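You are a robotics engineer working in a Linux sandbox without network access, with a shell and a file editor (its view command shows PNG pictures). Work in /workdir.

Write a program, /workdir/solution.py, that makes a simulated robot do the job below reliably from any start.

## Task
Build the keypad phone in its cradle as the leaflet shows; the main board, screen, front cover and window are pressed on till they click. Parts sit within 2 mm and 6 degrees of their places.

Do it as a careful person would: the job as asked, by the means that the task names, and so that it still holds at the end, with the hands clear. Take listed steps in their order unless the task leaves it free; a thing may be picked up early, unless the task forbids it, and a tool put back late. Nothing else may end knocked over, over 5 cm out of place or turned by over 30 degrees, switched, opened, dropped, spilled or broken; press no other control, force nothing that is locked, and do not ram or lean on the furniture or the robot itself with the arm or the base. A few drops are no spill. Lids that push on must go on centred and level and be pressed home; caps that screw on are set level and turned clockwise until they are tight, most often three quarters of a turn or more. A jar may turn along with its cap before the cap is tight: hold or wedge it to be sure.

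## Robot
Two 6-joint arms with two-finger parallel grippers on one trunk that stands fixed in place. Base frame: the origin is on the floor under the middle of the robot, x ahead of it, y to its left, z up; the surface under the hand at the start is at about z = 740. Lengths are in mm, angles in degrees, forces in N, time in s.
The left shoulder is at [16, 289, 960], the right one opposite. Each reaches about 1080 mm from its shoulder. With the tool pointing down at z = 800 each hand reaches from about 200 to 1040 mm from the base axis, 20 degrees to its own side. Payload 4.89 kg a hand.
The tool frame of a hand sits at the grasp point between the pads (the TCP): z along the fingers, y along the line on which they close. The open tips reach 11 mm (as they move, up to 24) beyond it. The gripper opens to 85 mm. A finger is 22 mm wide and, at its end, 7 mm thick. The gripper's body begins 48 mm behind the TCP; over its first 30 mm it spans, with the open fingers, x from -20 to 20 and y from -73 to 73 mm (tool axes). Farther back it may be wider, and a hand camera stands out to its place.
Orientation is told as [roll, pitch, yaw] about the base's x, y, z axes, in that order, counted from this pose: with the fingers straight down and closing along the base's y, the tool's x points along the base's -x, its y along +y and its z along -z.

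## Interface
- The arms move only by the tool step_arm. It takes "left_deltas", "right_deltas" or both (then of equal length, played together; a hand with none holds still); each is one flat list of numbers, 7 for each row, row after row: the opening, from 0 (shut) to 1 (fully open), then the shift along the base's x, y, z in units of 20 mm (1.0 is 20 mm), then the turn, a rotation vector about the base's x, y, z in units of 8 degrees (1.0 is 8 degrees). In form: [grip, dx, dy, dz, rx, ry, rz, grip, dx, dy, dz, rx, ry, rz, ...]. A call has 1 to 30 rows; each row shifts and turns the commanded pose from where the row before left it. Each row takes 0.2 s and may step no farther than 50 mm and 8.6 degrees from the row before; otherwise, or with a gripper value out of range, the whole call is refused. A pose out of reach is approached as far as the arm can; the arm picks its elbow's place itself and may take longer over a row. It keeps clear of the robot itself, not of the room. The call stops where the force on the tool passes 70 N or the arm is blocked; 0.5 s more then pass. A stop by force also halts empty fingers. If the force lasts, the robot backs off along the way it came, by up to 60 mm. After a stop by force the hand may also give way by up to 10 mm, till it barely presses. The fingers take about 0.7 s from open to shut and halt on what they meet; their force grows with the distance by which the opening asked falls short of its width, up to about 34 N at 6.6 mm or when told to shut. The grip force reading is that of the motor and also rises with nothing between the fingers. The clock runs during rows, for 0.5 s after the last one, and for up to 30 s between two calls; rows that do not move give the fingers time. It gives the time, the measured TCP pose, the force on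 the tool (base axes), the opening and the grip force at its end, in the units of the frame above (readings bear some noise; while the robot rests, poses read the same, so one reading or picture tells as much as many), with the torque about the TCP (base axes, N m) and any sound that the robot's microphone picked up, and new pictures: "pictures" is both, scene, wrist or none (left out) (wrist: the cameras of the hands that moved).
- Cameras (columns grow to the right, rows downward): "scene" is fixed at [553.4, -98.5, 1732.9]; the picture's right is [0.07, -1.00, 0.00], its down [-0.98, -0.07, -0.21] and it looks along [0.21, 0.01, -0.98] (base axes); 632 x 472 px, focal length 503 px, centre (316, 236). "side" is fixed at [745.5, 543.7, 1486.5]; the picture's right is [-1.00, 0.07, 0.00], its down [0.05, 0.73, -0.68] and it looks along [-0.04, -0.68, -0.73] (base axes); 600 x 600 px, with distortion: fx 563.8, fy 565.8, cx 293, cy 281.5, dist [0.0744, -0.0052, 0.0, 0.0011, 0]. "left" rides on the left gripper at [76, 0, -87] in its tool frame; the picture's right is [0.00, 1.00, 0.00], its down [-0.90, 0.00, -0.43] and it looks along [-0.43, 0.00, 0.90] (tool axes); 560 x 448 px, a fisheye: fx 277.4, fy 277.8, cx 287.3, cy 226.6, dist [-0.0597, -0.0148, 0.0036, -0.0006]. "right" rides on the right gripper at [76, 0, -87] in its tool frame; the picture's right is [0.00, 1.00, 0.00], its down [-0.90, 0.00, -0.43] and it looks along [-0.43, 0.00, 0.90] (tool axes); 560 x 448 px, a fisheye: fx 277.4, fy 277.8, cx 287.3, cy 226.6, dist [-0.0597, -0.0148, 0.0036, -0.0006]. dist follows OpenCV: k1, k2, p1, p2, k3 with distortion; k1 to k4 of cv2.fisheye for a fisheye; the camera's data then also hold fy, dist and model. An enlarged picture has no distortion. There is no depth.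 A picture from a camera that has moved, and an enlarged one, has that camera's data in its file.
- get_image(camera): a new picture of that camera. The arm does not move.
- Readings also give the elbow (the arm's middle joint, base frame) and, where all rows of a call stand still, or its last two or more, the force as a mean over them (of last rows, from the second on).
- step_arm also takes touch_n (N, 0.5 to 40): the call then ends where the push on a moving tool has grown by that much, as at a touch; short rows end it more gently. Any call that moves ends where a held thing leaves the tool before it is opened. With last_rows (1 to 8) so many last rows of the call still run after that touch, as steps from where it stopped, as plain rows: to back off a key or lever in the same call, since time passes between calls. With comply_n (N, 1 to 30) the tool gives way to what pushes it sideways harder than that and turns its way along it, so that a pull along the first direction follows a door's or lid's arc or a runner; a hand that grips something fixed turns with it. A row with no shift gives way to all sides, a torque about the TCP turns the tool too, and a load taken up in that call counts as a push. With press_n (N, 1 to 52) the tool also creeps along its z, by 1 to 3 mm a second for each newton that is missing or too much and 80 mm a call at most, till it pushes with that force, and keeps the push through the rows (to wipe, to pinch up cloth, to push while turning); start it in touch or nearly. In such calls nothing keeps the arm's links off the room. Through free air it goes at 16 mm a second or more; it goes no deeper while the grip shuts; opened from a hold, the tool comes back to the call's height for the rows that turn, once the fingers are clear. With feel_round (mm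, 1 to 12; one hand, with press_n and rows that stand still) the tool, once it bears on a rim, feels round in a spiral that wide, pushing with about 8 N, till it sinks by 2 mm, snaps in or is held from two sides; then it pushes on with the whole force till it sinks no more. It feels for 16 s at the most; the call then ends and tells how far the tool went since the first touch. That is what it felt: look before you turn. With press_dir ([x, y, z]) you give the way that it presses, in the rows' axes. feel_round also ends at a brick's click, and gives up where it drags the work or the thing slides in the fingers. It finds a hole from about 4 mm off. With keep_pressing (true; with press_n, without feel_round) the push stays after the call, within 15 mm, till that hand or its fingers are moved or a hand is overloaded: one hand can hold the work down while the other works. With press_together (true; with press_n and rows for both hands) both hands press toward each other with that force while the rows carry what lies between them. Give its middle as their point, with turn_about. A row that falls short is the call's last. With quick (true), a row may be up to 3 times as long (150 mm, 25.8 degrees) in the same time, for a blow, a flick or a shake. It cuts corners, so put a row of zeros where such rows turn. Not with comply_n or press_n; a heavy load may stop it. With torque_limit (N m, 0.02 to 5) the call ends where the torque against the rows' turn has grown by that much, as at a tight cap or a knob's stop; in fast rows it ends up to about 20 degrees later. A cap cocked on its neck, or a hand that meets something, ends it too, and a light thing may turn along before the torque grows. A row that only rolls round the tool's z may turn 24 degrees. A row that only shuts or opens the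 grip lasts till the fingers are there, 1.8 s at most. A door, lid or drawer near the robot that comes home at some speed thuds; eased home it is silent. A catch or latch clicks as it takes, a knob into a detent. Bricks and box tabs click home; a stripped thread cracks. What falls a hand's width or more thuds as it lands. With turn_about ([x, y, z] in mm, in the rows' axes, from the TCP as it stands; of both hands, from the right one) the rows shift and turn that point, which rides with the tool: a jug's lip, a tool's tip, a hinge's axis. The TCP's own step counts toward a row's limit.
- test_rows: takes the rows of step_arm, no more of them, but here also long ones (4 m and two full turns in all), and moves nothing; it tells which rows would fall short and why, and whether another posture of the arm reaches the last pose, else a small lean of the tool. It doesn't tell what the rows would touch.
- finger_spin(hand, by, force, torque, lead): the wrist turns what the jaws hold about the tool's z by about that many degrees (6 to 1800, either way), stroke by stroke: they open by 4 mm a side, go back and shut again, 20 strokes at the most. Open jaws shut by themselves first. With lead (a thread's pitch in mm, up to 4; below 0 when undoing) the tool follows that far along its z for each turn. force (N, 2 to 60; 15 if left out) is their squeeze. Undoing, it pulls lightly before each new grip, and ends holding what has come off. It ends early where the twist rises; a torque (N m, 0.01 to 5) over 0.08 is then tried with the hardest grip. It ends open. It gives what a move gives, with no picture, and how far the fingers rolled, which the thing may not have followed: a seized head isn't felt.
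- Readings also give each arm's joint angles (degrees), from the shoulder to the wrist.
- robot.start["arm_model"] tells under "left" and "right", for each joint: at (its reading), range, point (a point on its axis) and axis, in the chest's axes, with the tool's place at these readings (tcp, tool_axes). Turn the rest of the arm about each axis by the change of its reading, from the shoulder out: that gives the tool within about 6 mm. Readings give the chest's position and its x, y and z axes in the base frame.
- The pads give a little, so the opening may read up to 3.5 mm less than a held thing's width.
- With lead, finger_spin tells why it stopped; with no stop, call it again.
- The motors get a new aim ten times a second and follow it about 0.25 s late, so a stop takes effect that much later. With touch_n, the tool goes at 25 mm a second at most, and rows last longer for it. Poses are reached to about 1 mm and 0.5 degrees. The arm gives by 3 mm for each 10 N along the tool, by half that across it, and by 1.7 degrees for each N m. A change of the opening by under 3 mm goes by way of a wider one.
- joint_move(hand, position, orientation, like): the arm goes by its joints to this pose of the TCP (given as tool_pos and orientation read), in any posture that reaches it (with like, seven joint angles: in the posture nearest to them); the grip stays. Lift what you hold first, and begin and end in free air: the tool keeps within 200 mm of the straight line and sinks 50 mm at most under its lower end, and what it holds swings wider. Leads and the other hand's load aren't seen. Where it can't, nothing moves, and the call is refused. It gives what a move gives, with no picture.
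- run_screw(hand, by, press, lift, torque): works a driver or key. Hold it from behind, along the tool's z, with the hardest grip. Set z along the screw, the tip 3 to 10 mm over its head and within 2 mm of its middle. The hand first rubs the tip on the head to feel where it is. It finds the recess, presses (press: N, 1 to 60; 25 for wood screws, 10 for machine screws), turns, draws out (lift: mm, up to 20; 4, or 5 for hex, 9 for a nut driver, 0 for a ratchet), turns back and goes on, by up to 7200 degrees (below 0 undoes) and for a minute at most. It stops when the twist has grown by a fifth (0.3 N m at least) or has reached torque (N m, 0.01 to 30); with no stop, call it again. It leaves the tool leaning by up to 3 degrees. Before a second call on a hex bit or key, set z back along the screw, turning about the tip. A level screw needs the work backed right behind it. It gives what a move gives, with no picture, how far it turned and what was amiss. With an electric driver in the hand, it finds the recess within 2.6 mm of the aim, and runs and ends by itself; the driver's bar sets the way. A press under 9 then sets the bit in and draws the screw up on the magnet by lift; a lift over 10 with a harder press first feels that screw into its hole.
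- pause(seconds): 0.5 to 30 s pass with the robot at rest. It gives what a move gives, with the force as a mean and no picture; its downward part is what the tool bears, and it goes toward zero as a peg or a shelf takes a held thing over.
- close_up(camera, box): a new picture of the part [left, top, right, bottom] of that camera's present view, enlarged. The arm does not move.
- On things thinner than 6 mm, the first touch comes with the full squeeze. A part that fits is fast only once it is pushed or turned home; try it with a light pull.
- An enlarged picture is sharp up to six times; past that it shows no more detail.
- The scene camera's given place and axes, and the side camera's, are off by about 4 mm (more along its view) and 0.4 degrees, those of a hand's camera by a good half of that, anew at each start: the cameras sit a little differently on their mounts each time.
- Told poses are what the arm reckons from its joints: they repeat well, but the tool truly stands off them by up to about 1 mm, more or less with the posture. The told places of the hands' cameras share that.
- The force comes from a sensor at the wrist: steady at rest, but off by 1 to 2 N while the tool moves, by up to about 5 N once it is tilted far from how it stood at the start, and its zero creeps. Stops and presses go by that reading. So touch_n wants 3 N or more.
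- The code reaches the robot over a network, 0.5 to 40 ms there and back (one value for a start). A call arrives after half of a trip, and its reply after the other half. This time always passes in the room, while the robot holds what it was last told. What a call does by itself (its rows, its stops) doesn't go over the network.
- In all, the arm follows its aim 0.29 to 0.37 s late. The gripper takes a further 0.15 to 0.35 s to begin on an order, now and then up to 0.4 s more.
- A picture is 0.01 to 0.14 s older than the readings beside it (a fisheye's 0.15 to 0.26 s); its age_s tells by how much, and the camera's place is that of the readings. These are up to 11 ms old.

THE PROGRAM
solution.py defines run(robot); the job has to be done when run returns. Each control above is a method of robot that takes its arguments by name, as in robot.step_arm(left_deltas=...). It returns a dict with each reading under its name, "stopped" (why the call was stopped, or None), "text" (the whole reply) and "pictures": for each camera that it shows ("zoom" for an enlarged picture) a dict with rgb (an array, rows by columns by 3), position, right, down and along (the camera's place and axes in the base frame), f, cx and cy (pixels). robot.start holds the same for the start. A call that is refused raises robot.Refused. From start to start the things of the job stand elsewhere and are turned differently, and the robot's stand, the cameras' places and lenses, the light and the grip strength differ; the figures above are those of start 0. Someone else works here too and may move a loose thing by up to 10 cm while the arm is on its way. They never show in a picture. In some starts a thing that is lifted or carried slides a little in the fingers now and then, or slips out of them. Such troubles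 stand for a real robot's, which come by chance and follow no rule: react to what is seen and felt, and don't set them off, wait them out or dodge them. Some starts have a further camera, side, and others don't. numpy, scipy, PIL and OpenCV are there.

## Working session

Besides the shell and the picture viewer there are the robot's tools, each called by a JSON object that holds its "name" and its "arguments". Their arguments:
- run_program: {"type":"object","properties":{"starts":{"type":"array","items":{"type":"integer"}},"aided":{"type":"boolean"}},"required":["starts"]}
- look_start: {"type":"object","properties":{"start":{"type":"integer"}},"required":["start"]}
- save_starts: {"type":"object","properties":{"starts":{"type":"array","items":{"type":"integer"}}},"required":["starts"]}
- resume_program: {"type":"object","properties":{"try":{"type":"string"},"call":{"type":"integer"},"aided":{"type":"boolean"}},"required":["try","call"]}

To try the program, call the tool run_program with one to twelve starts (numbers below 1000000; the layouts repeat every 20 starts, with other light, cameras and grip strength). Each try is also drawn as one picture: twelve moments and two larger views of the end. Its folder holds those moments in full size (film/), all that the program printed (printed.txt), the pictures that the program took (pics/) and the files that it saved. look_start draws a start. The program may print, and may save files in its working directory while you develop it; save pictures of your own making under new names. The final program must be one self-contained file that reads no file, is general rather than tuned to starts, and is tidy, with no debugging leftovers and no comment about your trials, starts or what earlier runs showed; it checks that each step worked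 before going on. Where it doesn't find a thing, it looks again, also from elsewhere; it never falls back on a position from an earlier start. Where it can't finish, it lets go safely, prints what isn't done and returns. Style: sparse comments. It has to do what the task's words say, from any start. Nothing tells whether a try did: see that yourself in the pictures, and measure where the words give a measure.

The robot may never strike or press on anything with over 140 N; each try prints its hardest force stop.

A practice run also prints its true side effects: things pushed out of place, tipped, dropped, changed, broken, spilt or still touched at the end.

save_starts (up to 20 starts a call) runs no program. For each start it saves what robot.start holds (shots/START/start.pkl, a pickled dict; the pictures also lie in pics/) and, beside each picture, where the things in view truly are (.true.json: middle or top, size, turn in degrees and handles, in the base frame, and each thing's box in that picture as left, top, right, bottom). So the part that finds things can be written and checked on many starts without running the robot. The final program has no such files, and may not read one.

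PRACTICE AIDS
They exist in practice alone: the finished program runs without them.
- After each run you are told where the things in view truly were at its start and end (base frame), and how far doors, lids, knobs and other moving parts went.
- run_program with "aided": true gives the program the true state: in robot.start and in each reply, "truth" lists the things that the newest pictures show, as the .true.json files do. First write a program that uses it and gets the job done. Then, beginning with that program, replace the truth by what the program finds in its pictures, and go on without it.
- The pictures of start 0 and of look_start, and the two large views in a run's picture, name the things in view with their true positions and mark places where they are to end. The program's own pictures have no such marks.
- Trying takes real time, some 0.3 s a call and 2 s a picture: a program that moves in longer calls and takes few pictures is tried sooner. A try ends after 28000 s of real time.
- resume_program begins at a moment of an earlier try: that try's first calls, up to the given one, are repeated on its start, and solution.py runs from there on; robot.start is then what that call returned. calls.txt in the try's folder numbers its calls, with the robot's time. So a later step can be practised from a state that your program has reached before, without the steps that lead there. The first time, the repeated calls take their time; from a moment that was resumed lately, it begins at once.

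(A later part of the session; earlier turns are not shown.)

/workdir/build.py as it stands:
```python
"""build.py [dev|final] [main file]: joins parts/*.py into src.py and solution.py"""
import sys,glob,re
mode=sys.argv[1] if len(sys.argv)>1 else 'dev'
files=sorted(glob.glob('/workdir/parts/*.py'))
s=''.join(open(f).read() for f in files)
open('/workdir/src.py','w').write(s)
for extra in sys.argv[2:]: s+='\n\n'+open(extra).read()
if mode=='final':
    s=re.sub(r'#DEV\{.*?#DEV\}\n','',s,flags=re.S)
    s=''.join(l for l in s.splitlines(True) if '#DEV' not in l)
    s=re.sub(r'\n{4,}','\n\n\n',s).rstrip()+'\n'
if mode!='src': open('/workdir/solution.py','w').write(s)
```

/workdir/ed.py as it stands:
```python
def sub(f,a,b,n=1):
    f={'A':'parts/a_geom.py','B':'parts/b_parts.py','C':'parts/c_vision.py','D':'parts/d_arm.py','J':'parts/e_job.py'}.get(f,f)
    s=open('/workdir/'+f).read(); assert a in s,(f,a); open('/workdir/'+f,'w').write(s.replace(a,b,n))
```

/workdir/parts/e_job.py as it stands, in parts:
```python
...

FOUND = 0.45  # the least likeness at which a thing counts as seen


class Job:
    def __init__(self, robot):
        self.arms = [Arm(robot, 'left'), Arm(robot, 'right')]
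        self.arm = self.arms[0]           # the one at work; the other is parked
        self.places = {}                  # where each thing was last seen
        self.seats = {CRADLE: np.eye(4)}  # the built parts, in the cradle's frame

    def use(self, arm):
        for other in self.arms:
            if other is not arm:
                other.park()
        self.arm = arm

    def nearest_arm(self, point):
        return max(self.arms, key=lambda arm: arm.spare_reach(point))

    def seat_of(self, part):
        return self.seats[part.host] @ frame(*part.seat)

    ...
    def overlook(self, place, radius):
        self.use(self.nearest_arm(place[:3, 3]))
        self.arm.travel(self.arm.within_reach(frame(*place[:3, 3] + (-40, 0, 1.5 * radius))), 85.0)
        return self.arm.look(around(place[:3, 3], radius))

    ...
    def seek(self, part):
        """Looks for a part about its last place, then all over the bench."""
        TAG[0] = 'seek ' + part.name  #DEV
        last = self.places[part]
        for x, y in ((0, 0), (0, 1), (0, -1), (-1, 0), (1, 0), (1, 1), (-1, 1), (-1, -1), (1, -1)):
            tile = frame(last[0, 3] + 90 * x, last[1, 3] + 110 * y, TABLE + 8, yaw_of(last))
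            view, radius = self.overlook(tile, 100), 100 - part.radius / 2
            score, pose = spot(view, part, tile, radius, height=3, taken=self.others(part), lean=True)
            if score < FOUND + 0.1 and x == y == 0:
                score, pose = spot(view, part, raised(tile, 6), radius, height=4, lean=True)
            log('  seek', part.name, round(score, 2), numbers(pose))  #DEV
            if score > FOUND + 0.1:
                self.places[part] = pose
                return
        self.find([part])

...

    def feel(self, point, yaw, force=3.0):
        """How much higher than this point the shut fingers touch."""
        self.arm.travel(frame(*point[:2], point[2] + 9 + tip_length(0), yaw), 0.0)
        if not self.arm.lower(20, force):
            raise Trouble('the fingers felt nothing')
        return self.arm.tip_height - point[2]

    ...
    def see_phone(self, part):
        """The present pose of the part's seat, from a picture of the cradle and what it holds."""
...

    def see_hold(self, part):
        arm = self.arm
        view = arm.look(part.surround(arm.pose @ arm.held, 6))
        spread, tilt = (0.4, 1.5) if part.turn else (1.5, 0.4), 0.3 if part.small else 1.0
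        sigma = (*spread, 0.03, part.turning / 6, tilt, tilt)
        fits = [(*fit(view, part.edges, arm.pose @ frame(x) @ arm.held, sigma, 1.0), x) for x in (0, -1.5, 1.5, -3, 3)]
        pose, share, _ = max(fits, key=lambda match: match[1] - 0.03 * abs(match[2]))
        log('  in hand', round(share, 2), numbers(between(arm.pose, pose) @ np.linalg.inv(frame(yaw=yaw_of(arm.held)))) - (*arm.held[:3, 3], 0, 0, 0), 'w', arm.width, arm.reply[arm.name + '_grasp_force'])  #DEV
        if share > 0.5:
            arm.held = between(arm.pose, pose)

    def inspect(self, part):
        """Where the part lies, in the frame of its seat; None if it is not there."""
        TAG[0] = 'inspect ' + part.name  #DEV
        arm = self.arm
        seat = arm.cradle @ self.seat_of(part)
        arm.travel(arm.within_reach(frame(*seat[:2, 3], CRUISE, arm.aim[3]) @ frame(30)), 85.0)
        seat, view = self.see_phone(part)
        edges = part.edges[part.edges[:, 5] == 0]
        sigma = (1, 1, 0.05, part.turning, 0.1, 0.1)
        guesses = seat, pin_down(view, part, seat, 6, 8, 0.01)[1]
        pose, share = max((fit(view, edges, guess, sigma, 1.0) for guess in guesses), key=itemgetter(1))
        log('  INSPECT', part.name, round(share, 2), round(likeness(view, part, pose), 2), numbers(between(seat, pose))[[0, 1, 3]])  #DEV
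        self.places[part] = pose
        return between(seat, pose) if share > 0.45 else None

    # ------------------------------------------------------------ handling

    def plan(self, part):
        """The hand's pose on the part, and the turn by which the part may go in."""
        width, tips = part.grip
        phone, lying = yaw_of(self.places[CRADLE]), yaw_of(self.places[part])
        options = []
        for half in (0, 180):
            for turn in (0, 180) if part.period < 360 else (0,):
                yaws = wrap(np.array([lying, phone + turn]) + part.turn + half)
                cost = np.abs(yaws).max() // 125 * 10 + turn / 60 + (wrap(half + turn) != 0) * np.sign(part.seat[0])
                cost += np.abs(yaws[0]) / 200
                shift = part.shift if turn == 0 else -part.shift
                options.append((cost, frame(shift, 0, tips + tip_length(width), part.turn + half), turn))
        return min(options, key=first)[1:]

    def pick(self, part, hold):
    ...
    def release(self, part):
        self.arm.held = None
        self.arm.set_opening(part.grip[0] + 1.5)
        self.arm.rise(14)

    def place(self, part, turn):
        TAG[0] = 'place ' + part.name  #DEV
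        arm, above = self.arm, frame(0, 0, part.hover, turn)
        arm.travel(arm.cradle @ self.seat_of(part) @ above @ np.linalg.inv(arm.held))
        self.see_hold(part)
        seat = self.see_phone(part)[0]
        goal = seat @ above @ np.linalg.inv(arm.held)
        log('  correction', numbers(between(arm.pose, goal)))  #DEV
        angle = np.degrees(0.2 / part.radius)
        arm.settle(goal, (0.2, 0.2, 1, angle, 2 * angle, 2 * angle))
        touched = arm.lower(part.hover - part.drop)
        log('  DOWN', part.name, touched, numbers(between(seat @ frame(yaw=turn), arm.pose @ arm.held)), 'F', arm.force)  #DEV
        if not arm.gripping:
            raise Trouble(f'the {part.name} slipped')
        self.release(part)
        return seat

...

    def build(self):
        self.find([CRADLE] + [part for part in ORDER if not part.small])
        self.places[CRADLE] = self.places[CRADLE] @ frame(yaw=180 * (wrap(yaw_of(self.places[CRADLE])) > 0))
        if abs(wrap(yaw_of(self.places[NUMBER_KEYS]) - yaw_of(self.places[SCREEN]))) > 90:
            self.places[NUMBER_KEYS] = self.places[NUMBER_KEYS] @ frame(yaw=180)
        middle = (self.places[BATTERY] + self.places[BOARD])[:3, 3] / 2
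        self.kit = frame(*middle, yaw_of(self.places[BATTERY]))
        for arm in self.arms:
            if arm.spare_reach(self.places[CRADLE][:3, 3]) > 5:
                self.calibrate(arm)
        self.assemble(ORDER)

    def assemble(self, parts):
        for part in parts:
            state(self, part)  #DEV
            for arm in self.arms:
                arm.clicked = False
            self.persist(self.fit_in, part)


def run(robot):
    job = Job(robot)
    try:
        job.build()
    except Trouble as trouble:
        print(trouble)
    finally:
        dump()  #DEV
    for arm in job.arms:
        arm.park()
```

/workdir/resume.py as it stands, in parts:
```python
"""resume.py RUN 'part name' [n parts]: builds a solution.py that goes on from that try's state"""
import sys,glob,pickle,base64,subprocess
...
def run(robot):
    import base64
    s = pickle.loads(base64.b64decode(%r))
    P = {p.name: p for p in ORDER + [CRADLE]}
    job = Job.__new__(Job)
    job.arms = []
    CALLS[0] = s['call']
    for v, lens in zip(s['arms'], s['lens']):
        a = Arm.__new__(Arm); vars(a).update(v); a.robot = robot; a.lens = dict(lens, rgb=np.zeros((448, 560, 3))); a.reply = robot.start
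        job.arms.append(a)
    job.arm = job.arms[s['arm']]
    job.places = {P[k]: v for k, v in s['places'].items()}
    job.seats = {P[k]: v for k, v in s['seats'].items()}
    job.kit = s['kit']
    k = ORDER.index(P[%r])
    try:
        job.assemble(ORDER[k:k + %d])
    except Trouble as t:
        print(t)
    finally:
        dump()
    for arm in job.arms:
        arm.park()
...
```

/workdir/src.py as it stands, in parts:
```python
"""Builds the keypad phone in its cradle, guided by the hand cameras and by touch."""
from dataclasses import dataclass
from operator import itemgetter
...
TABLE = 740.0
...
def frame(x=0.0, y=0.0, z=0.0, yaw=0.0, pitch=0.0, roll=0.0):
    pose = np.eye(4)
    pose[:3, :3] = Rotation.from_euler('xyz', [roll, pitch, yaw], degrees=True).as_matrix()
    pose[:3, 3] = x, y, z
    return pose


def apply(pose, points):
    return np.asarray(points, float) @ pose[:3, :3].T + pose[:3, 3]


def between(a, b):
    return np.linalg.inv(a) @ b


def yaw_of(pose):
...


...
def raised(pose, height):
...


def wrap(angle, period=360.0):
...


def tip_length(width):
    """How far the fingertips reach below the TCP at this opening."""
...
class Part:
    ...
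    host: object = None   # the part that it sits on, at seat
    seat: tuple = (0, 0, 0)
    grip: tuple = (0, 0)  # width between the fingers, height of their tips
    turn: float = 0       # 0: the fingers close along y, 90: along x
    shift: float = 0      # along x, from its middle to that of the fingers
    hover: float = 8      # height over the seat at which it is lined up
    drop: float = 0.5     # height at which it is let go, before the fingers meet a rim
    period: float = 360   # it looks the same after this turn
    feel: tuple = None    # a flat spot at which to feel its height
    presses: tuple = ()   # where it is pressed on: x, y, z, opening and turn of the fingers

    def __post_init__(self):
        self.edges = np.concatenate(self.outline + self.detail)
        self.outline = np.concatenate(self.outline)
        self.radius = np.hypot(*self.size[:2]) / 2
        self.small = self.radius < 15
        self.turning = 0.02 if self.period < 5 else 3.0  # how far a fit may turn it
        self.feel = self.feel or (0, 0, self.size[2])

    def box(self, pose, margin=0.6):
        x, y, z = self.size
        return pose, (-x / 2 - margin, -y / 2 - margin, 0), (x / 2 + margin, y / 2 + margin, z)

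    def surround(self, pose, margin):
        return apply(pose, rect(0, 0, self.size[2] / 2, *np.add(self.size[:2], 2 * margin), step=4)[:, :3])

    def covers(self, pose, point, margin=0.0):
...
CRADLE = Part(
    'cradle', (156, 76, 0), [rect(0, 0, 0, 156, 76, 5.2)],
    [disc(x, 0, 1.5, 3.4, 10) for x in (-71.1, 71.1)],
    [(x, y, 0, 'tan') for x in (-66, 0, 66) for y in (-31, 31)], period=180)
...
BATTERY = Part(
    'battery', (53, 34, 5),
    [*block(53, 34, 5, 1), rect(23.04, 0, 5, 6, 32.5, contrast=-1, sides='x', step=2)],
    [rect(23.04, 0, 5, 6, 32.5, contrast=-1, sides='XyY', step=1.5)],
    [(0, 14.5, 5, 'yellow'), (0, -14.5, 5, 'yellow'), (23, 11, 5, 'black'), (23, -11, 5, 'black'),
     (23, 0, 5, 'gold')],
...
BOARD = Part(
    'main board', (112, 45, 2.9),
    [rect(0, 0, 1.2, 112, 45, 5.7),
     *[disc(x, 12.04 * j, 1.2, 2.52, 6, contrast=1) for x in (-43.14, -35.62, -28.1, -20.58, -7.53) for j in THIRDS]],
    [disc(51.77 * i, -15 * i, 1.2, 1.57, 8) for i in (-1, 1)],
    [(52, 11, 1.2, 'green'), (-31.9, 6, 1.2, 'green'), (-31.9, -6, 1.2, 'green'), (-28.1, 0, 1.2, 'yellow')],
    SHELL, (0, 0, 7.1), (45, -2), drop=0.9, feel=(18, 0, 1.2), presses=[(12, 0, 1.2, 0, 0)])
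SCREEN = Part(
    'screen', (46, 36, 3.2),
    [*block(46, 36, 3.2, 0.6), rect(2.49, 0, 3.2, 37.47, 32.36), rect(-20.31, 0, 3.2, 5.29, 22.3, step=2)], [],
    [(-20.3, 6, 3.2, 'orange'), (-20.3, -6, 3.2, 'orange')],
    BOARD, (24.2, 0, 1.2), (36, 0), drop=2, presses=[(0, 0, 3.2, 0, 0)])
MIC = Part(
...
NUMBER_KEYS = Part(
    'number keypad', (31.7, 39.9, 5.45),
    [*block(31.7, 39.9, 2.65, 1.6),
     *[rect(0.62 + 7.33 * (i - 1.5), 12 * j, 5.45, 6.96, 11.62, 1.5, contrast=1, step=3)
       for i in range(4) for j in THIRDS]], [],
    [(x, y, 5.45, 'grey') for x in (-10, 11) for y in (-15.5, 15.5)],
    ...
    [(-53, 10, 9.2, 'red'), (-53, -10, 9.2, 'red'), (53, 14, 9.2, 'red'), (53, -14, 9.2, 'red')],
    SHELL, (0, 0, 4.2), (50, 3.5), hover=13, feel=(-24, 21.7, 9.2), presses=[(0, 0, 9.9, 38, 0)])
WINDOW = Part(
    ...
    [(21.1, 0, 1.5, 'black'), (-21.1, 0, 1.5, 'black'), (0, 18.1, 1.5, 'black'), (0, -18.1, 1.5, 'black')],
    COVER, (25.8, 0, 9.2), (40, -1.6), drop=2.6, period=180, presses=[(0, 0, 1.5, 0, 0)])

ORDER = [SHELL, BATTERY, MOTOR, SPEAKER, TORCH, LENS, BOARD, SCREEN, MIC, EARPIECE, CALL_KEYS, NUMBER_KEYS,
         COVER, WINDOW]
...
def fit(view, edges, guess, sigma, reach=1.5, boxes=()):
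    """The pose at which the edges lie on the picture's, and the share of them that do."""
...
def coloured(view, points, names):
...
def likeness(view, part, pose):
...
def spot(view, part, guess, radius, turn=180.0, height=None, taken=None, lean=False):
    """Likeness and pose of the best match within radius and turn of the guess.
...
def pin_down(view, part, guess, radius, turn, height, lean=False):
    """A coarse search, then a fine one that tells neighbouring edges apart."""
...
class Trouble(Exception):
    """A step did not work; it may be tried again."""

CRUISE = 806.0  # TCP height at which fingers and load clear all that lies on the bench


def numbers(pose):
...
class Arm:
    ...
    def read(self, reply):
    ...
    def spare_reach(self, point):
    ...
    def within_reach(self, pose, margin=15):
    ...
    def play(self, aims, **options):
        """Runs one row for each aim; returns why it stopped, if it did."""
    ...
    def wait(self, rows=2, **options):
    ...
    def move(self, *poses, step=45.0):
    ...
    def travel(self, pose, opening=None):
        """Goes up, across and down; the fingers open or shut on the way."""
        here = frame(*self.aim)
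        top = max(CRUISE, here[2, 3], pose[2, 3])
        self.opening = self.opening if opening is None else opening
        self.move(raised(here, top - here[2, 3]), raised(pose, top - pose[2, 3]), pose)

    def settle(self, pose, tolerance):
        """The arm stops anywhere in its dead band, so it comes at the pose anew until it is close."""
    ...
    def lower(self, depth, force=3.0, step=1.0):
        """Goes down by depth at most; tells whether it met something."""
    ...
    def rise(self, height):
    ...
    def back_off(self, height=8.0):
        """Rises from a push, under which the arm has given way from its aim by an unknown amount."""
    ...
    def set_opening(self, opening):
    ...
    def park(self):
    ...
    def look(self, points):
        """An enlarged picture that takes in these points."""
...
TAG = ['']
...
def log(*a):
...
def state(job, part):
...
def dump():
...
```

```bash
cd /workdir && python3 - <<'E'
from ed import sub
import re
# ---- parts
sub('B',"""    feel: tuple = None    # a flat spot at which to feel its height
    presses: tuple = ()   # where it is pressed on: x, y, z, opening and turn of the fingers
""","""    feel: tuple = None    # a flat spot at which to feel its height
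    press: tuple = None   # x, y, z and opening of the fingers that press it home
    clicks: bool = False
""")
sub('B',"""        self.feel = self.feel or (0, 0, self.size[2])
""","""        self.feel = self.feel or (0, 0, self.size[2])
        self.press = self.press or (self.feel[0] + self.shift, *self.feel[1:], 0)

    def apart(self, a, b):
        \"\"\"How far its corners lie apart, seen from above, in two poses.\"\"\"
        off = between(a, b)
        return np.hypot(*off[:2, 3]) + self.radius * np.radians(abs(wrap(yaw_of(off), self.period)))
""")
sub('B',"(45, -2), drop=0.9, feel=(18, 0, 1.2), presses=[(12, 0, 1.2, 0, 0)])","(45, -3.2), drop=2, feel=(18, 0, 1.2), clicks=True)")
sub('B',"drop=2, presses=[(0, 0, 3.2, 0, 0)])","drop=2, clicks=True)")
sub('B',"presses=[(0, 0, 9.9, 38, 0)])","press=(0, 0, 9.9, 38), clicks=True)")
sub('B',"(40, -1.6), drop=2.6, period=180, presses=[(0, 0, 1.5, 0, 0)])","(40, -2.1), drop=3, period=180, clicks=True)")
# ---- arm
sub('D',"""        here = frame(*self.aim)
        top = max(CRUISE, here[2, 3], pose[2, 3])
        self.opening = self.opening if opening is None else opening
        self.move(raised(here, top - here[2, 3]), raised(pose, top - pose[2, 3]), pose)
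""","""        height, step = (CRUISE, 45.0) if self.held is None else (CARRY - self.held[2, 3], 28.0)
        self.opening = self.opening if opening is None else opening
        self.move(*(raised(p, max(0.0, height - p[2, 3])) for p in (frame(*self.aim), pose)), pose, step=step)
""")
sub('D',"""CRUISE = 806.0  # TCP height at which fingers and load clear all that lies on the bench
""","""CRUISE = 806.0  # TCP height at which the fingers clear all that lies on the bench
CARRY = 774.0   # height of the underside of a part that is carried
""")
s=open('parts/e_job.py').read()
a=s.index("    def see_hold(self, part):"); b=s.index("    def plan(self, part):")
s=s[:a]+'''    def see_hold(self, part):
        """Finds the part between the fingers; tells how far it is from where it was thought to be."""
        arm = self.arm
        guess = arm.pose @ arm.held
        view = arm.look(part.surround(guess, 6))
        spread, tilt = (0.4, 1.5) if part.turn else (1.5, 0.4), 0.3 if part.small else 1.0
        sigma = (*spread, 0.03, part.turning / 6, tilt, tilt)
        fits = [(*fit(view, part.edges, arm.pose @ frame(x) @ arm.held, sigma, 1.0), x) for x in (0, -1.5, 1.5, -3, 3)]
        pose, share, _ = max(fits, key=lambda match: match[1] - 0.03 * abs(match[2]))
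        log('  in hand', round(share, 2), numbers(between(arm.pose, pose) @ np.linalg.inv(frame(yaw=yaw_of(arm.held)))) - (*arm.held[:3, 3], 0, 0, 0), 'w', arm.width, arm.reply[arm.name + '_grasp_force'])  #DEV
        if share < 0.5:
            return 0.0
        arm.held = between(arm.pose, pose)
        return part.apart(guess, pose)

    def inspect(self, part):
        """Finds a part on or by its seat; gives the pose of the seat."""
        TAG[0] = 'inspect ' + part.name  #DEV
        arm = self.arm
        seat = arm.cradle @ self.seat_of(part)
        arm.travel(arm.within_reach(frame(*seat[:2, 3], CRUISE, self.square_yaw(part)) @ frame(50)), 85.0)
        seat, view = self.see_phone(part)
        edges = part.edges[part.edges[:, 5] == 0]
        sigma = (1, 1, 0.05, part.turning, 0.1, 0.1)
        guesses = seat, pin_down(view, part, seat, 8, 15, 1.0)[1]
        pose, share = max((fit(view, edges, guess, sigma, 1.0) for guess in guesses), key=itemgetter(1))
        log('  INSPECT', part.name, round(share, 2), round(likeness(view, part, pose), 2), numbers(between(seat, pose))[[0, 1, 3]])  #DEV
        self.places[part] = pose
        if share < 0.45 and not arm.clicked:
            self.seek(part)
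        return seat

    # ------------------------------------------------------------ handling

    def square_yaw(self, part):
        """The nearest yaw of the hand at which the fingers lie square to the part's seat."""
        yaws = wrap(yaw_of(self.places[CRADLE]) + part.turn + np.array([0, 180]))
        return min(yaws[np.abs(yaws) < 125], key=lambda yaw: abs(yaw - self.arm.aim[3]))

'''+s[b:]
s=s.replace('''        held = between(arm.pose, pose)
        log('  open fingers', round(share, 2), numbers(held), 'grounded' * grounded)  #DEV
''','''        held = between(arm.pose, pose)
        log('  open fingers', round(share, 2), numbers(held), 'grounded' * grounded)  #DEV
        if share < 0.3:
            raise Trouble(f'the {part.name} is not between the fingers')
''')
s=s.replace('''    def feel(self, point, yaw, force=3.0):
        """How much higher than this point the shut fingers touch."""
        self.arm.travel(frame(*point[:2], point[2] + 9 + tip_length(0), yaw), 0.0)
        if not self.arm.lower(20, force):
''','''    def feel(self, point, yaw, opening=0.0):
        """How much higher than this point the fingertips touch."""
        self.arm.travel(frame(*point[:2], point[2] + 9 + tip_length(opening), yaw), opening)
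        if not self.arm.lower(20):
''')
a=s.index("    def place(self, part, turn):"); b=s.index("    def build(self):")
s=s[:a]+'''    def set_down(self, part, pose):
        arm = self.arm
        arm.travel(raised(pose, 7) @ np.linalg.inv(arm.held))
        arm.lower(7)
        self.places[part] = pose
        self.release(part)

    def hand_over(self, part):
        """The arm that is nearest to the part moves it to bare mat within reach of both."""
        TAG[0] = 'hand over ' + part.name  #DEV
        view = self.overlook(frame(640, 0, TABLE), 190)
        spots = [frame(x, y, TABLE, yaw_of(self.places[CRADLE])) for x in range(540, 760, 20) for y in range(-140, 160, 20)]

        def merit(place):
            points = np.concatenate([part.surround(place, margin) for margin in (-5, 5, 15, 25, 35)])
            spare = min(arm.spare_reach(place[:3, 3]) for arm in self.arms)
            return coloured(view, points, ['green']).mean() + min(spare, 60) / 500

        self.use(self.nearest_arm(self.places[part][:3, 3]))
        self.pick(part, self.plan(part)[0])
        self.set_down(part, max(spots, key=merit))

    def place(self, part, turn):
        TAG[0] = 'place ' + part.name  #DEV
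        arm, above = self.arm, frame(0, 0, part.hover, turn)
        arm.travel(arm.cradle @ self.seat_of(part) @ above @ np.linalg.inv(arm.held))
        self.see_hold(part)
        seat = self.see_phone(part)[0]
        angle = np.degrees(0.2 / part.radius)
        for _ in range(3):
            arm.settle(seat @ above @ np.linalg.inv(arm.held), (0.25, 0.25, 1, angle, 2 * angle, 2 * angle))
            if self.see_hold(part) < 0.45:
                break
        touched = arm.lower(part.hover - part.drop)
        log('  DOWN', part.name, touched, numbers(between(seat @ frame(yaw=turn), arm.pose @ arm.held)), 'F', arm.force)  #DEV
        if not arm.gripping:
            raise Trouble(f'the {part.name} slipped')
        self.release(part)

    def press_home(self, part, seat, slack):
        """Tells whether the part has clicked, or lies as low as it should."""
        arm = self.arm
        excess = self.feel(apply(seat, part.press[:3]), self.square_yaw(part), part.press[3])
        log('  TAP', part.name, round(excess, 2), arm.clicked)  #DEV
        if not part.clicks:
            arm.rise(8)
            return excess < 1.1 + slack
        for force in (8, 15, 24):
            arm.wait(5, press_n=force)
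            log('  press', force, round(arm.tip_height - apply(seat, part.press[:3])[2], 2), arm.force, arm.clicked)  #DEV
            if arm.clicked or excess > 2.5:
                break
        arm.back_off()
        return arm.clicked

    def coax(self, part, seat, radius):
        """Slides the part to its seat under the fingertips, and rubs it round there."""
        arm, yaw = self.arm, self.square_yaw(part)
        off = between(seat, self.places[part])
        turn = wrap(yaw_of(off), part.period)
        start = apply(seat @ frame(*off[:2, 3], 0, turn), part.press[:3])
        excess = self.feel(start, yaw + turn, part.press[3])
        log('  COAX', part.name, numbers(off), 'excess', round(excess, 2))  #DEV
        end = arm.aim + [*(apply(seat, part.press[:3]) - start)[:2], 0, -turn, 0, 0]
        ring = [end + [radius * np.cos(a), radius * np.sin(a), 0, 0, 0, 0] for a in np.arange(13) * np.pi / 6]
        arm.play([*np.linspace(arm.aim, end, 10), *ring, end, end], press_n=3)
        arm.back_off()

    def secure(self, part):
        """Presses the part home, and makes sure that it is."""
        for attempt in range(4):
            seat = self.inspect(part)
            astray = part.apart(seat, self.places[part])
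            if (astray < 1.3 + 0.25 * attempt or self.arm.clicked) and self.press_home(part, seat, 0.15 * attempt):
                off = between(seat, self.places[part]) if astray < 1.3 else np.eye(4)
                self.seats[part] = self.seat_of(part) @ frame(*off[:2, 3] / 2, 0, yaw_of(off) / 2)
                return
            if astray > NEAR or attempt == 3:
                break
            self.coax(part, seat, 1.1 + 0.5 * attempt)
        raise Trouble(f'the {part.name} is not in its seat')

    def recover(self, part):
        """Frees the hand, and finds the part again if it has fallen."""
        arm = self.arm
        arm.aim = arm.measured.copy()
        if arm.held is None:
            arm.back_off(15)
        elif arm.gripping:
            self.set_down(part, self.places[part])
        else:
            self.places[part], arm.held = arm.pose @ arm.held, None
            arm.back_off(15)
            self.seek(part)
            if arm.cradle is not None and part.apart(arm.cradle @ self.seat_of(part), self.places[part]) < NEAR:
                self.laid = part

    def fetch(self, part):
        """Brings the part to its seat, with the arm that reaches both best."""
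        seat = (self.places[CRADLE] @ self.seat_of(part))[:3, 3]

        def spare(arm):
            return min(arm.spare_reach(seat), arm.spare_reach(self.places[part][:3, 3]))

        able = [arm for arm in self.arms if arm.cradle is not None]
        if max(map(spare, able)) < 3:
            self.hand_over(part)
        self.use(max(able, key=spare))
        hold, turn = self.plan(part)
        self.pick(part, hold)
        self.place(part, turn)

    def fit_in(self, part):
        log('PART', part.name)  #DEV
        if part not in self.places:
            self.places[part] = self.kit
            self.seek(part)
        if self.laid is not part and not (part.clicks and self.arm.clicked):
            self.fetch(part)
        self.laid = None
        self.secure(part)

    def persist(self, step, thing):
        troubled = False
        for _ in range(7):
            try:
                if troubled:
                    self.recover(thing)
                return step(thing)
            except Trouble as trouble:
                print(f'Trouble: {trouble}.')
                log('TROUBLE', trouble)  #DEV
                troubled = True
        raise Trouble('it gave up')

'''+s[b:]
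a=s.index("    def build(self):")
s=s[:a]+'''    def build(self):
        self.persist(self.find, [CRADLE] + [part for part in ORDER if not part.small])
        self.places[CRADLE] = self.places[CRADLE] @ frame(yaw=180 * (wrap(yaw_of(self.places[CRADLE])) > 0))
        if abs(wrap(yaw_of(self.places[NUMBER_KEYS]) - yaw_of(self.places[SCREEN]))) > 90:
            self.places[NUMBER_KEYS] = self.places[NUMBER_KEYS] @ frame(yaw=180)
        middle = (self.places[BATTERY] + self.places[BOARD])[:3, 3] / 2
        self.kit = frame(*middle, yaw_of(self.places[BATTERY]))
        for arm in self.arms:
            if arm.spare_reach(self.places[CRADLE][:3, 3]) > 5:
                self.persist(self.calibrate, arm)
        self.assemble(ORDER)

    def assemble(self, parts):
        for part in parts:
            state(self, part)  #DEV
            for arm in self.arms:
                arm.clicked = False
            self.persist(self.fit_in, part)

    def clear_hands(self):
        for arm in sorted(self.arms, key=lambda arm: arm is not self.arm):
            with suppress(Trouble):
                if arm.held is not None:
                    arm.lower(40)
                    arm.held = None
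                    arm.set_opening(arm.width + 6)
                    arm.back_off(15)
            with suppress(Trouble):
                arm.park()


def run(robot):
    job = Job(robot)
    try:
        job.build()
    except (Trouble, robot.Refused) as trouble:
        print(f'Stopped: {trouble}.')
    finally:  #DEV
        dump()  #DEV
    job.clear_hands()
    left = [part.name for part in ORDER if part not in job.seats]
    print(f'Not built in: {", ".join(left)}.' if left else 'The phone is built.')
'''
s=s.replace('''FOUND = 0.45  # the least likeness at which a thing counts as seen
''','''FOUND = 0.45  # the least likeness at which a thing counts as seen
NEAR = 7.0    # a part that lies this near to its seat is slid there, not picked up again
''')
s=s.replace('''        self.seats = {CRADLE: np.eye(4)}  # the built parts, in the cradle's frame
''','''        self.seats = {CRADLE: np.eye(4)}  # the built parts, in the cradle's frame
        self.kit = None                   # the middle of the board that holds the small parts
        self.laid = None                  # a part that has slipped from the hand on to its seat
''')
s=s.replace('''            if score < FOUND + 0.1 and x == y == 0:
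                score, pose = spot(view, part, raised(tile, 6), radius, height=4, lean=True)
''','''            if score < FOUND + 0.1 and part is not CRADLE and CRADLE.covers(self.places[CRADLE], tile[:3, 3], 50):
                height = (self.places[CRADLE] @ self.seat_of(part))[2, 3] + 1
                score, pose = spot(view, part, raised(tile, height - tile[2, 3]), radius, height=4, lean=True)
''')
open('parts/e_job.py','w').write(s)
sub('A',"from dataclasses import dataclass","from contextlib import suppress\nfrom dataclasses import dataclass")
sub('resume.py',"    job.kit = s['kit']","    job.kit = s['kit']; job.laid = None")
E
python3 build.py dev; python3 -c "import src"
```

```text
(no output)
```

{"name": "run_program", "arguments": {"starts": [19,20,21,22]}}

```text
start 19: the program ran to its end; ended at 882 s after 495 calls; force stops 0; side effects: none; picture: runs/025_start19/film.png
truly, at the start (base frame, mm): back shell middle [725.0, 157.0, 745.0], turned 174.0 degrees; slim battery middle [860.0, 304.0, 754.0], turned -97.0 degrees; round loudspeaker middle [805.0, 348.0, 754.0], turned -97.0 degrees; vibration motor middle [800.0, 311.0, 754.0], turned -97.0 degrees; square camera middle [795.0, 271.0, 754.0], turned -97.0 degrees; torch lamp middle [755.0, 355.0, 754.0], turned -97.0 degrees; earpiece middle [750.0, 317.0, 753.0], turned -97.0 degrees; microphone middle [746.0, 277.0, 753.0], turned -97.0 degrees; number keypad middle [802.0, -46.0, 754.0], turned -117.0 degrees; call keypad middle [833.0, -150.0, 754.0], turned -117.0 degrees; main board middle [688.0, 324.0, 752.0], turned -97.0 degrees; small screen middle [865.0, -87.0, 753.0], turned -117.0 degrees; front cover middle [713.0, -40.0, 749.0], turned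 -117.0 degrees; screen window middle [771.0, -106.0, 752.0], turned -117.0 degrees; small parts board middle [772.0, 314.0, 745.0], turned -97.0 degrees; button cap middle [738.0, 565.0, 756.0], turned -90.0 degrees
truly, at the end (base frame, mm): back shell middle [840.0, 110.0, 757.0], turned -90.0 degrees; slim battery middle [840.0, 132.0, 756.0], turned -90.0 degrees; round loudspeaker middle [832.0, 91.0, 756.0], turned -88.0 degrees; vibration motor middle [854.0, 91.0, 756.0], turned 90.0 degrees; square camera middle [840.0, 71.0, 756.0], turned -91.0 degrees; torch lamp middle [840.0, 59.0, 756.0], turned -90.0 degrees; earpiece middle [841.0, 58.0, 762.0], turned -90.0 degrees; microphone middle [836.0, 162.0, 762.0], turned -90.0 degrees; number keypad middle [840.0, 142.0, 764.0], turned -90.0 degrees; call keypad middle [840.0, 117.0, 764.0], turned -90.0 degrees; main board middle [840.0, 110.0, 761.0], turned -90.0 degrees; small screen middle [840.0, 86.0, 762.0], turned -90.0 degrees; front cover middle [840.0, 110.0, 762.0], turned -90.0 degrees; screen window middle [840.0, 84.0, 767.0], turned -90.0 degrees; button cap middle [738.0, 565.0, 756.0], turned -90.0 degrees; small parts board middle [772.0, 314.0, 745.0], turned -97.0 degrees
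Trouble: the left arm did not get there (stopped in row 13 (left hand): the held thing left the tool; the commanded pose is now the measured one).
Trouble: the left arm did not get there (stopped in row 9 (left hand): the held thing left the tool; the commanded pose is now the measured one).
The phone is built.

start 20: the program ran to its end; ended at 763 s after 416 calls; force stops 0; side effects: none; picture: runs/025_start20/film.png
truly, at the start (base frame, mm): back shell middle [677.0, -52.0, 745.0], turned 163.0 degrees; slim battery middle [809.0, 106.0, 754.0], turned -114.0 degrees; round loudspeaker middle [770.0, 166.0, 754.0], turned -114.0 degrees; vibration motor middle [754.0, 131.0, 754.0], turned -114.0 degrees; square camera middle [738.0, 95.0, 754.0], turned -114.0 degrees; torch lamp middle [724.0, 186.0, 754.0], turned -114.0 degrees; earpiece middle [709.0, 152.0, 753.0], turned -114.0 degrees; microphone middle [692.0, 115.0, 753.0], turned -114.0 degrees; number keypad middle [775.0, -223.0, 754.0], turned -102.0 degrees; call keypad middle [833.0, -314.0, 754.0], turned -102.0 degrees; main board middle [651.0, 178.0, 752.0], turned -114.0 degrees; small screen middle [847.0, -246.0, 753.0], turned -102.0 degrees; front cover middle [645.0, -252.0, 749.0], turned 16.0 degrees; screen window middle [761.0, -289.0, 752.0], turned -102.0 degrees; button cap middle [688.0, 365.0, 756.0], turned -90.0 degrees; charge display middle [755.0, 335.0, 754.0], turned -90.0 degrees
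truly, at the end (base frame, mm): back shell middle [790.0, -90.0, 757.0], turned -90.0 degrees; slim battery middle [790.0, -68.0, 756.0], turned -90.0 degrees; round loudspeaker middle [782.0, -109.0, 756.0], turned -89.0 degrees; vibration motor middle [803.0, -109.0, 756.0], turned -90.0 degrees; square camera middle [790.0, -129.0, 756.0], turned -90.0 degrees; torch lamp middle [790.0, -141.0, 756.0], turned -90.0 degrees; earpiece middle [790.0, -142.0, 762.0], turned -90.0 degrees; microphone middle [786.0, -38.0, 762.0], turned -90.0 degrees; number keypad middle [790.0, -59.0, 764.0], turned -90.0 degrees; call keypad middle [790.0, -83.0, 764.0], turned -90.0 degrees; main board middle [790.0, -90.0, 761.0], turned -90.0 degrees; small screen middle [790.0, -114.0, 762.0], turned -90.0 degrees; front cover middle [790.0, -90.0, 762.0], turned -90.0 degrees; screen window middle [790.0, -116.0, 767.0], turned -90.0 degrees; power bank lid middle [670.0, 590.0, 747.0], turned -90.0 degrees; button cap middle [688.0, 365.0, 756.0], turned -90.0 degrees
The phone is built.

start 21: the program ran to its end; ended at 450 s after 232 calls; force stops 0; side effects: none; picture: runs/025_start21/film.png
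truly, at the start (base frame, mm): back shell middle [634.0, -55.0, 745.0], turned -14.0 degrees; slim battery middle [799.0, 78.0, 754.0], turned -97.0 degrees; round loudspeaker middle [745.0, 124.0, 754.0], turned -97.0 degrees; vibration motor middle [740.0, 86.0, 754.0], turned -97.0 degrees; square camera middle [735.0, 46.0, 754.0], turned -97.0 degrees; torch lamp middle [695.0, 130.0, 754.0], turned -97.0 degrees; earpiece middle [690.0, 93.0, 753.0], turned -97.0 degrees; microphone middle [685.0, 53.0, 753.0], turned -97.0 degrees; number keypad middle [845.0, -290.0, 754.0], turned -95.0 degrees; call keypad middle [912.0, -375.0, 754.0], turned -95.0 degrees; main board middle [628.0, 101.0, 752.0], turned -97.0 degrees; small screen middle [919.0, -305.0, 753.0], turned -95.0 degrees; front cover middle [730.0, -315.0, 749.0], turned -14.0 degrees; screen window middle [839.0, -358.0, 752.0], turned -95.0 degrees; button cap middle [638.0, 365.0, 756.0], turned -90.0 degrees; charge display middle [705.0, 335.0, 754.0], turned -90.0 degrees
truly, at the end (base frame, mm): back shell middle [740.0, -90.0, 757.0], turned -90.0 degrees; slim battery middle [739.0, -68.0, 756.0], turned -90.0 degrees; round loudspeaker middle [745.0, 124.0, 754.0], turned -97.0 degrees; vibration motor middle [749.0, -46.0, 762.0], turned -77.0 degrees; square camera middle [735.0, 46.0, 754.0], turned -97.0 degrees; torch lamp middle [695.0, 130.0, 754.0], turned -97.0 degrees; earpiece middle [690.0, 93.0, 753.0], turned -97.0 degrees; microphone middle [685.0, 53.0, 753.0], turned -97.0 degrees; number keypad middle [845.0, -290.0, 754.0], turned -95.0 degrees; call keypad middle [912.0, -375.0, 754.0], turned -95.0 degrees; main board middle [628.0, 101.0, 752.0], turned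 -97.0 degrees; small screen middle [919.0, -305.0, 753.0], turned -95.0 degrees; front cover middle [730.0, -315.0, 749.0], turned -14.0 degrees; screen window middle [839.0, -358.0, 752.0], turned -95.0 degrees; power bank lid middle [620.0, 590.0, 747.0], turned -90.0 degrees; button cap middle [638.0, 365.0, 756.0], turned -90.0 degrees
Trouble: the left arm did not get there (stopped in row 9 (left hand): the held thing left the tool; the commanded pose is now the measured one).
Trouble: the battery is not between the fingers.
Trouble: the fingers missed the battery.
Trouble: the fingers missed the battery.
Trouble: the right arm did not get there (stopped in row 11 (right hand): the held thing left the tool; the commanded pose is now the measured one).
Trouble: the fingers missed the vibration motor.
Trouble: the fingers missed the vibration motor.
Trouble: the fingers missed the vibration motor.
Trouble: the fingers missed the vibration motor.
Trouble: the fingers missed the vibration motor.
Trouble: the fingers missed the vibration motor.
Stopped: it gave up.
Not built in: vibration motor, loudspeaker, torch lamp, camera, main board, screen, microphone, earpiece, call keypad, number keypad, front cover, window.

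start 22: the program ran to its end; ended at 746 s after 417 calls; force stops 0; side effects: none; picture: runs/025_start22/film.png
truly, at the start (base frame, mm): back shell middle [542.0, -49.0, 745.0], turned -49.0 degrees; slim battery middle [677.0, 163.0, 754.0], turned -109.0 degrees; round loudspeaker middle [633.0, 219.0, 754.0], turned -109.0 degrees; vibration motor middle [621.0, 183.0, 754.0], turned -109.0 degrees; square camera middle [607.0, 145.0, 754.0], turned -109.0 degrees; torch lamp middle [586.0, 235.0, 754.0], turned -109.0 degrees; earpiece middle [573.0, 200.0, 753.0], turned -109.0 degrees; microphone middle [560.0, 162.0, 753.0], turned -109.0 degrees; number keypad middle [617.0, -205.0, 754.0], turned -88.0 degrees; call keypad middle [694.0, -281.0, 754.0], turned -88.0 degrees; main board middle [514.0, 220.0, 752.0], turned -109.0 degrees; small screen middle [692.0, -211.0, 753.0], turned -88.0 degrees; front cover middle [506.0, -259.0, 749.0], turned -150.0 degrees; screen window middle [618.0, -273.0, 752.0], turned -88.0 degrees; fascia parts board middle [608.0, -242.0, 745.0], turned -88.0 degrees; small parts board middle [594.0, 192.0, 745.0], turned -109.0 degrees
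truly, at the end (base frame, mm): back shell middle [640.0, -40.0, 757.0], turned -90.0 degrees; slim battery middle [640.0, -19.0, 756.0], turned -90.0 degrees; round loudspeaker middle [632.0, -59.0, 756.0], turned -90.0 degrees; vibration motor middle [653.0, -59.0, 756.0], turned -90.0 degrees; square camera middle [640.0, -79.0, 756.0], turned -90.0 degrees; torch lamp middle [640.0, -91.0, 756.0], turned -90.0 degrees; earpiece middle [640.0, -92.0, 762.0], turned -92.0 degrees; microphone middle [636.0, 12.0, 762.0], turned -90.0 degrees; number keypad middle [640.0, -8.0, 764.0], turned -90.0 degrees; call keypad middle [640.0, -33.0, 764.0], turned -90.0 degrees; main board middle [640.0, -40.0, 761.0], turned -90.0 degrees; small screen middle [640.0, -64.0, 762.0], turned -90.0 degrees; front cover middle [640.0, -40.0, 762.0], turned -90.0 degrees; screen window middle [640.0, -66.0, 767.0], turned -90.0 degrees; button cap middle [538.0, 415.0, 756.0], turned -90.0 degrees; charging board middle [605.0, 447.0, 758.0], turned -90.0 degrees
The phone is built.
```

```bash
cd /workdir; grep -v -e '^      #' -e '  seen' -e '\[picture' -e 'phone:' runs/025_start21/log.txt | cut -c1-125 | head -70; echo; grep -B3 -e 'TROUBLE the .* arm did' runs/025_start{19,21}/log.txt | grep -v picture | cut -c18-150
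```

```text
  locate cradle 0.76 [740.08 -86.31 750.7  -90.14  -0.     0.  ] moved [-5.19  3.97 -4.38 -0.16]
  locate cradle 0.99 [740.49 -91.92 750.88 -90.17   0.    -0.  ] moved [ 5.6   0.42  0.18 -0.03]
  locate cradle 0.99 [738.4  -90.34 750.9  -90.15   0.     0.  ] moved [-1.57 -2.09  0.02  0.02]
CAL left mount [ 1.82  1.02  0.71  0.   -0.05 -0.28] pose [740.28 -90.1  751.92 -90.12   0.    -0.  ] median 0.083
  locate cradle 0.99 [738.58 -85.97 754.58 -89.99   0.     0.  ] moved [-4.13 -1.72  2.67  0.14]
  locate cradle 0.99 [741.68 -93.98 754.55 -89.95  -0.    -0.  ] moved [ 8.01  3.1  -0.03  0.04]
  locate cradle 0.99 [736.37 -91.36 754.52 -89.96  -0.     0.  ] moved [-2.62 -5.31 -0.03 -0.01]
CAL right mount [ 4.04  0.9  -2.48  0.    0.01  0.15] pose [740.35 -89.82 752.02 -89.96  -0.     0.  ] median 0.061
PART back shell
  locate back shell 0.91 [634.56 -55.5  740.46 -13.51   0.     0.  ] moved [ 3.07  1.28 -0.5   0.05]
  felt -0.14 pose [634.56 -55.51 740.32 -13.5   -0.     0.  ] 0.94
  open fingers 0.98 [ -0.11   0.07 -22.18   0.1    0.1    0.  ] 
  in hand 0.98 [-0.1  -0.18  0.01  0.07  0.13  0.29] w 50.0 8.6
  in hand 0.97 [-0.06  0.02  0.   -0.02  0.16  0.37] w 50.0 9.0
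  DOWN back shell False [-0.02 -0.28  0.21 -0.04  0.16  0.27] F [0.2 0.  0.5]
  INSPECT back shell 0.95 0.94 [-0.3   0.03 -0.03]
  TAP back shell 0.1 False
PART battery
  locate battery 0.91 [799.47  78.75 750.94 -97.59  -0.     0.  ] moved [-0.9   0.17  3.5   0.52]
  felt 0.07 pose [799.46  78.65 751.02 -97.65  -0.     0.  ] 0.92
  open fingers 0.9 [  0.42  -0.08 -24.68 179.93   0.2   -0.  ] 
TROUBLE the left arm did not get there (stopped in row 9 (left hand): the held thing left the tool; the commanded pose is now
  seek battery 0.86 [743.45 -49.15 759.85 -87.81   9.24   5.71]
PART battery
  locate battery 0.86 [743.09 -48.99 760.   -87.88   7.89   5.29] moved [-0.18 -0.35  0.15 -0.07]
  felt 2.08 pose [742.82 -49.1  762.11 -87.95   7.9    5.28] 0.67
  open fingers 0.24 [   1.07   -0.77  -25.09 -179.7     0.2    -0.02] 
TROUBLE the battery is not between the fingers
PART battery
  locate battery 0.88 [743.6  -49.78 759.83 -88.77   8.06   5.01] moved [ 0.71  0.75 -2.29 -0.82]
  felt 1.76 pose [743.35 -49.89 761.61 -88.81   8.06   5.  ] 0.69
  open fingers 0.73 [  -0.03   -0.09  -24.84 -179.5    -0.32   -0.02] 
TROUBLE the fingers missed the battery
PART battery
  locate battery 0.87 [745.64 -49.56 760.02 -90.71   5.26   9.03] moved [-0.28  2.3  -1.59 -1.89]
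  felt 1.48 pose [745.48 -49.66 761.5  -90.85   5.28   9.01] 0.71
  open fingers 0.73 [   0.17   -0.46  -25.22 -179.16   -0.34    0.12] 
TROUBLE the fingers missed the battery
PART battery
  locate battery 0.87 [745.83 -49.35 759.93 -91.33   5.27   8.67] moved [-0.32  0.35 -1.57 -0.49]
  felt 1.36 pose [745.84 -49.43 761.32 -91.48   5.29   8.65] 0.71
  open fingers 0.75 [  -0.72   -0.16  -25.1  -179.12    0.16   -0.03] 
  in hand 0.89 [-0.11 -0.12 -0.    0.39  0.42 -0.6 ] w 33.6 5.7
  in hand 0.82 [-0.04 -0.05  0.    0.11  0.57 -0.72] w 33.6 5.7
  DOWN battery False [ 0.11  0.03  3.18  0.25 -0.26  0.02] F [ 0.4 -0.9  2. ]
  INSPECT battery 1.0 0.99 [-0.81  0.06 -0.06]
  TAP battery 0.4 False
PART vibration motor
  seek vibration motor 0.97 [742.11  85.72 749.37 -97.75   0.     0.  ]
  locate vibration motor 0.98 [739.96  85.71 751.96 -97.59  -0.     0.  ] moved [ 0.31 -2.13  2.59  0.17]
  felt -0.5 pose [739.93  85.59 751.46 -97.64  -0.     0.  ] 0.98
  open fingers 0.97 [  0.19  -0.43 -25.84   0.37  -0.1   -0.1 ] 
TROUBLE the right arm did not get there (stopped in row 11 (right hand): the held thing left the tool; the commanded pose is 
  seek vibration motor 0.63 [753.62 -43.35 755.42 -76.82  -0.     0.  ]
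PART vibration motor
  locate vibration motor 0.53 [750.93 -45.13 759.68 -76.91  -0.     0.  ] moved [ 1.12 -3.02  4.26 -0.09]
  felt -0.32 pose [750.94 -45.21 759.36 -76.95  -0.     0.  ] 1.0
  open fingers 1.0 [  0.5    0.36 -25.75  -0.18   0.1    0.1 ] 
TROUBLE the fingers missed the vibration motor
PART vibration motor
  locate vibration motor 0.53 [750.02 -45.52 760.38 -76.35  -0.     0.  ] moved [ 0.1  -0.97  1.02  0.61]
  felt -1.02 pose [750.06 -45.77 759.36 -76.47  -0.    -0.  ] 1.0
  open fingers 0.98 [  0.     0.07 -25.84   0.06  -0.    -0.  ] 
TROUBLE the fingers missed the vibration motor
PART vibration motor
  locate vibration motor 0.53 [750.18 -45.4  760.12 -76.72  -0.     0.  ] moved [-0.33  0.21  0.76 -0.25]
  felt -0.76 pose [750.22 -45.58 759.36 -76.77  -0.     0.  ] 0.98
  open fingers 1.0 [  0.27   0.08 -25.65   0.01   0.1    0.  ] 
TROUBLE the fingers missed the vibration motor
PART vibration motor

log.txt-      #99 l t=194.4 n=3 at [800.4 309.9 776.8 -97.1  -0.1   0. ] err [ 0.2 -0.1 -0.1  0.1 -0.1 -0. ] F [-0.3 -0.1 -0.1] o=3.5
log.txt-      #100 l t=196.0 n=5 at [800.  309.9 788.4 -97.1  -0.1   0. ] err [-0.2 -0.1 -0.5  0.1 -0.1 -0. ] F [-0.1 -0.4 -0.5] o=3.
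log.txt-      #101 l t=199.6 n=13 at [853.4  91.6 787.1 -90.4   0.    0. ] err [ 0.   0.1 -0.  -0.2  0.  -0. ] F [-0.2  0.3  0. ] o=3
log.txt:TROUBLE the left arm did not get there (stopped in row 13 (left hand): the held thing left the tool; the commanded pose is no

log.txt-      #239 l t=432.4 n=3 at [688.2 324.  769.1  82.8   0.    0. ] err [ 0.  -0.3 -0.1 -0.1  0.   0. ] F [-0.5  0.1  0.1] o=41
log.txt-      #240 l t=434.0 n=5 at [688.2 324.2 781.6  82.8   0.    0. ] err [ 0.  -0.1  0.4 -0.1  0.   0. ] F [ 0.   0.1 -0.2] o=41
log.txt-      #241 l t=436.2 n=14 at [781.1 192.2 792.2  87.3  -0.2   0.1] err [-59.4  83.5   6.7  -2.6  -0.2   0.1] F [-0.3  0.1  0.
log.txt:TROUBLE the left arm did not get there (stopped in row 9 (left hand): the held thing left the tool; the commanded pose is now

log.txt-      #85 l t=179.1 n=3 at [799.5  78.4 775.7  82.5   0.2   0. ] err [-0.  -0.3 -0.2  0.1  0.2  0. ] F [-0.7  0.3  0.6] o=30.
log.txt-      #86 l t=180.7 n=5 at [799.4  78.6 787.9  82.5   0.2   0. ] err [-0.1 -0.1 -0.   0.1  0.2  0. ] F [-0.5 -0.2 -1.1] o=30.
log.txt-      #87 l t=182.9 n=10 at [741.9 -61.8 798.5  89.8   0.2   0. ] err [ 1.5  7.  12.4 -0.1  0.2  0. ] F [-0.7 -0.2  0. ] o=30
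log.txt:TROUBLE the left arm did not get there (stopped in row 9 (left hand): the held thing left the tool; the commanded pose is now

log.txt-      #164 r t=322.4 n=3 at [740.4  85.8 777.3 -97.9   0.1   0.1] err [ 0.4  0.2  0.1 -0.2  0.1  0.1] F [ 0.4 -0.3  0. ] o=3.
log.txt-      #165 r t=324.1 n=5 at [740.3  85.8 789.1 -97.9   0.1   0.1] err [ 0.3  0.2 -0.1 -0.2  0.1  0.1] F [ 0.3  0.1 -0.2] o=3.
log.txt-      #166 r t=327.0 n=11 at [ 753.4 -108.2  786.9  -89.8   -0.3   -0.2] err [-0.4 -0.  -0.4  0.1 -0.3 -0.2] F [ 0.2 -0.2  0.
log.txt:TROUBLE the right arm did not get there (stopped in row 11 (right hand): the held thing left the tool; the commanded pose is 
```

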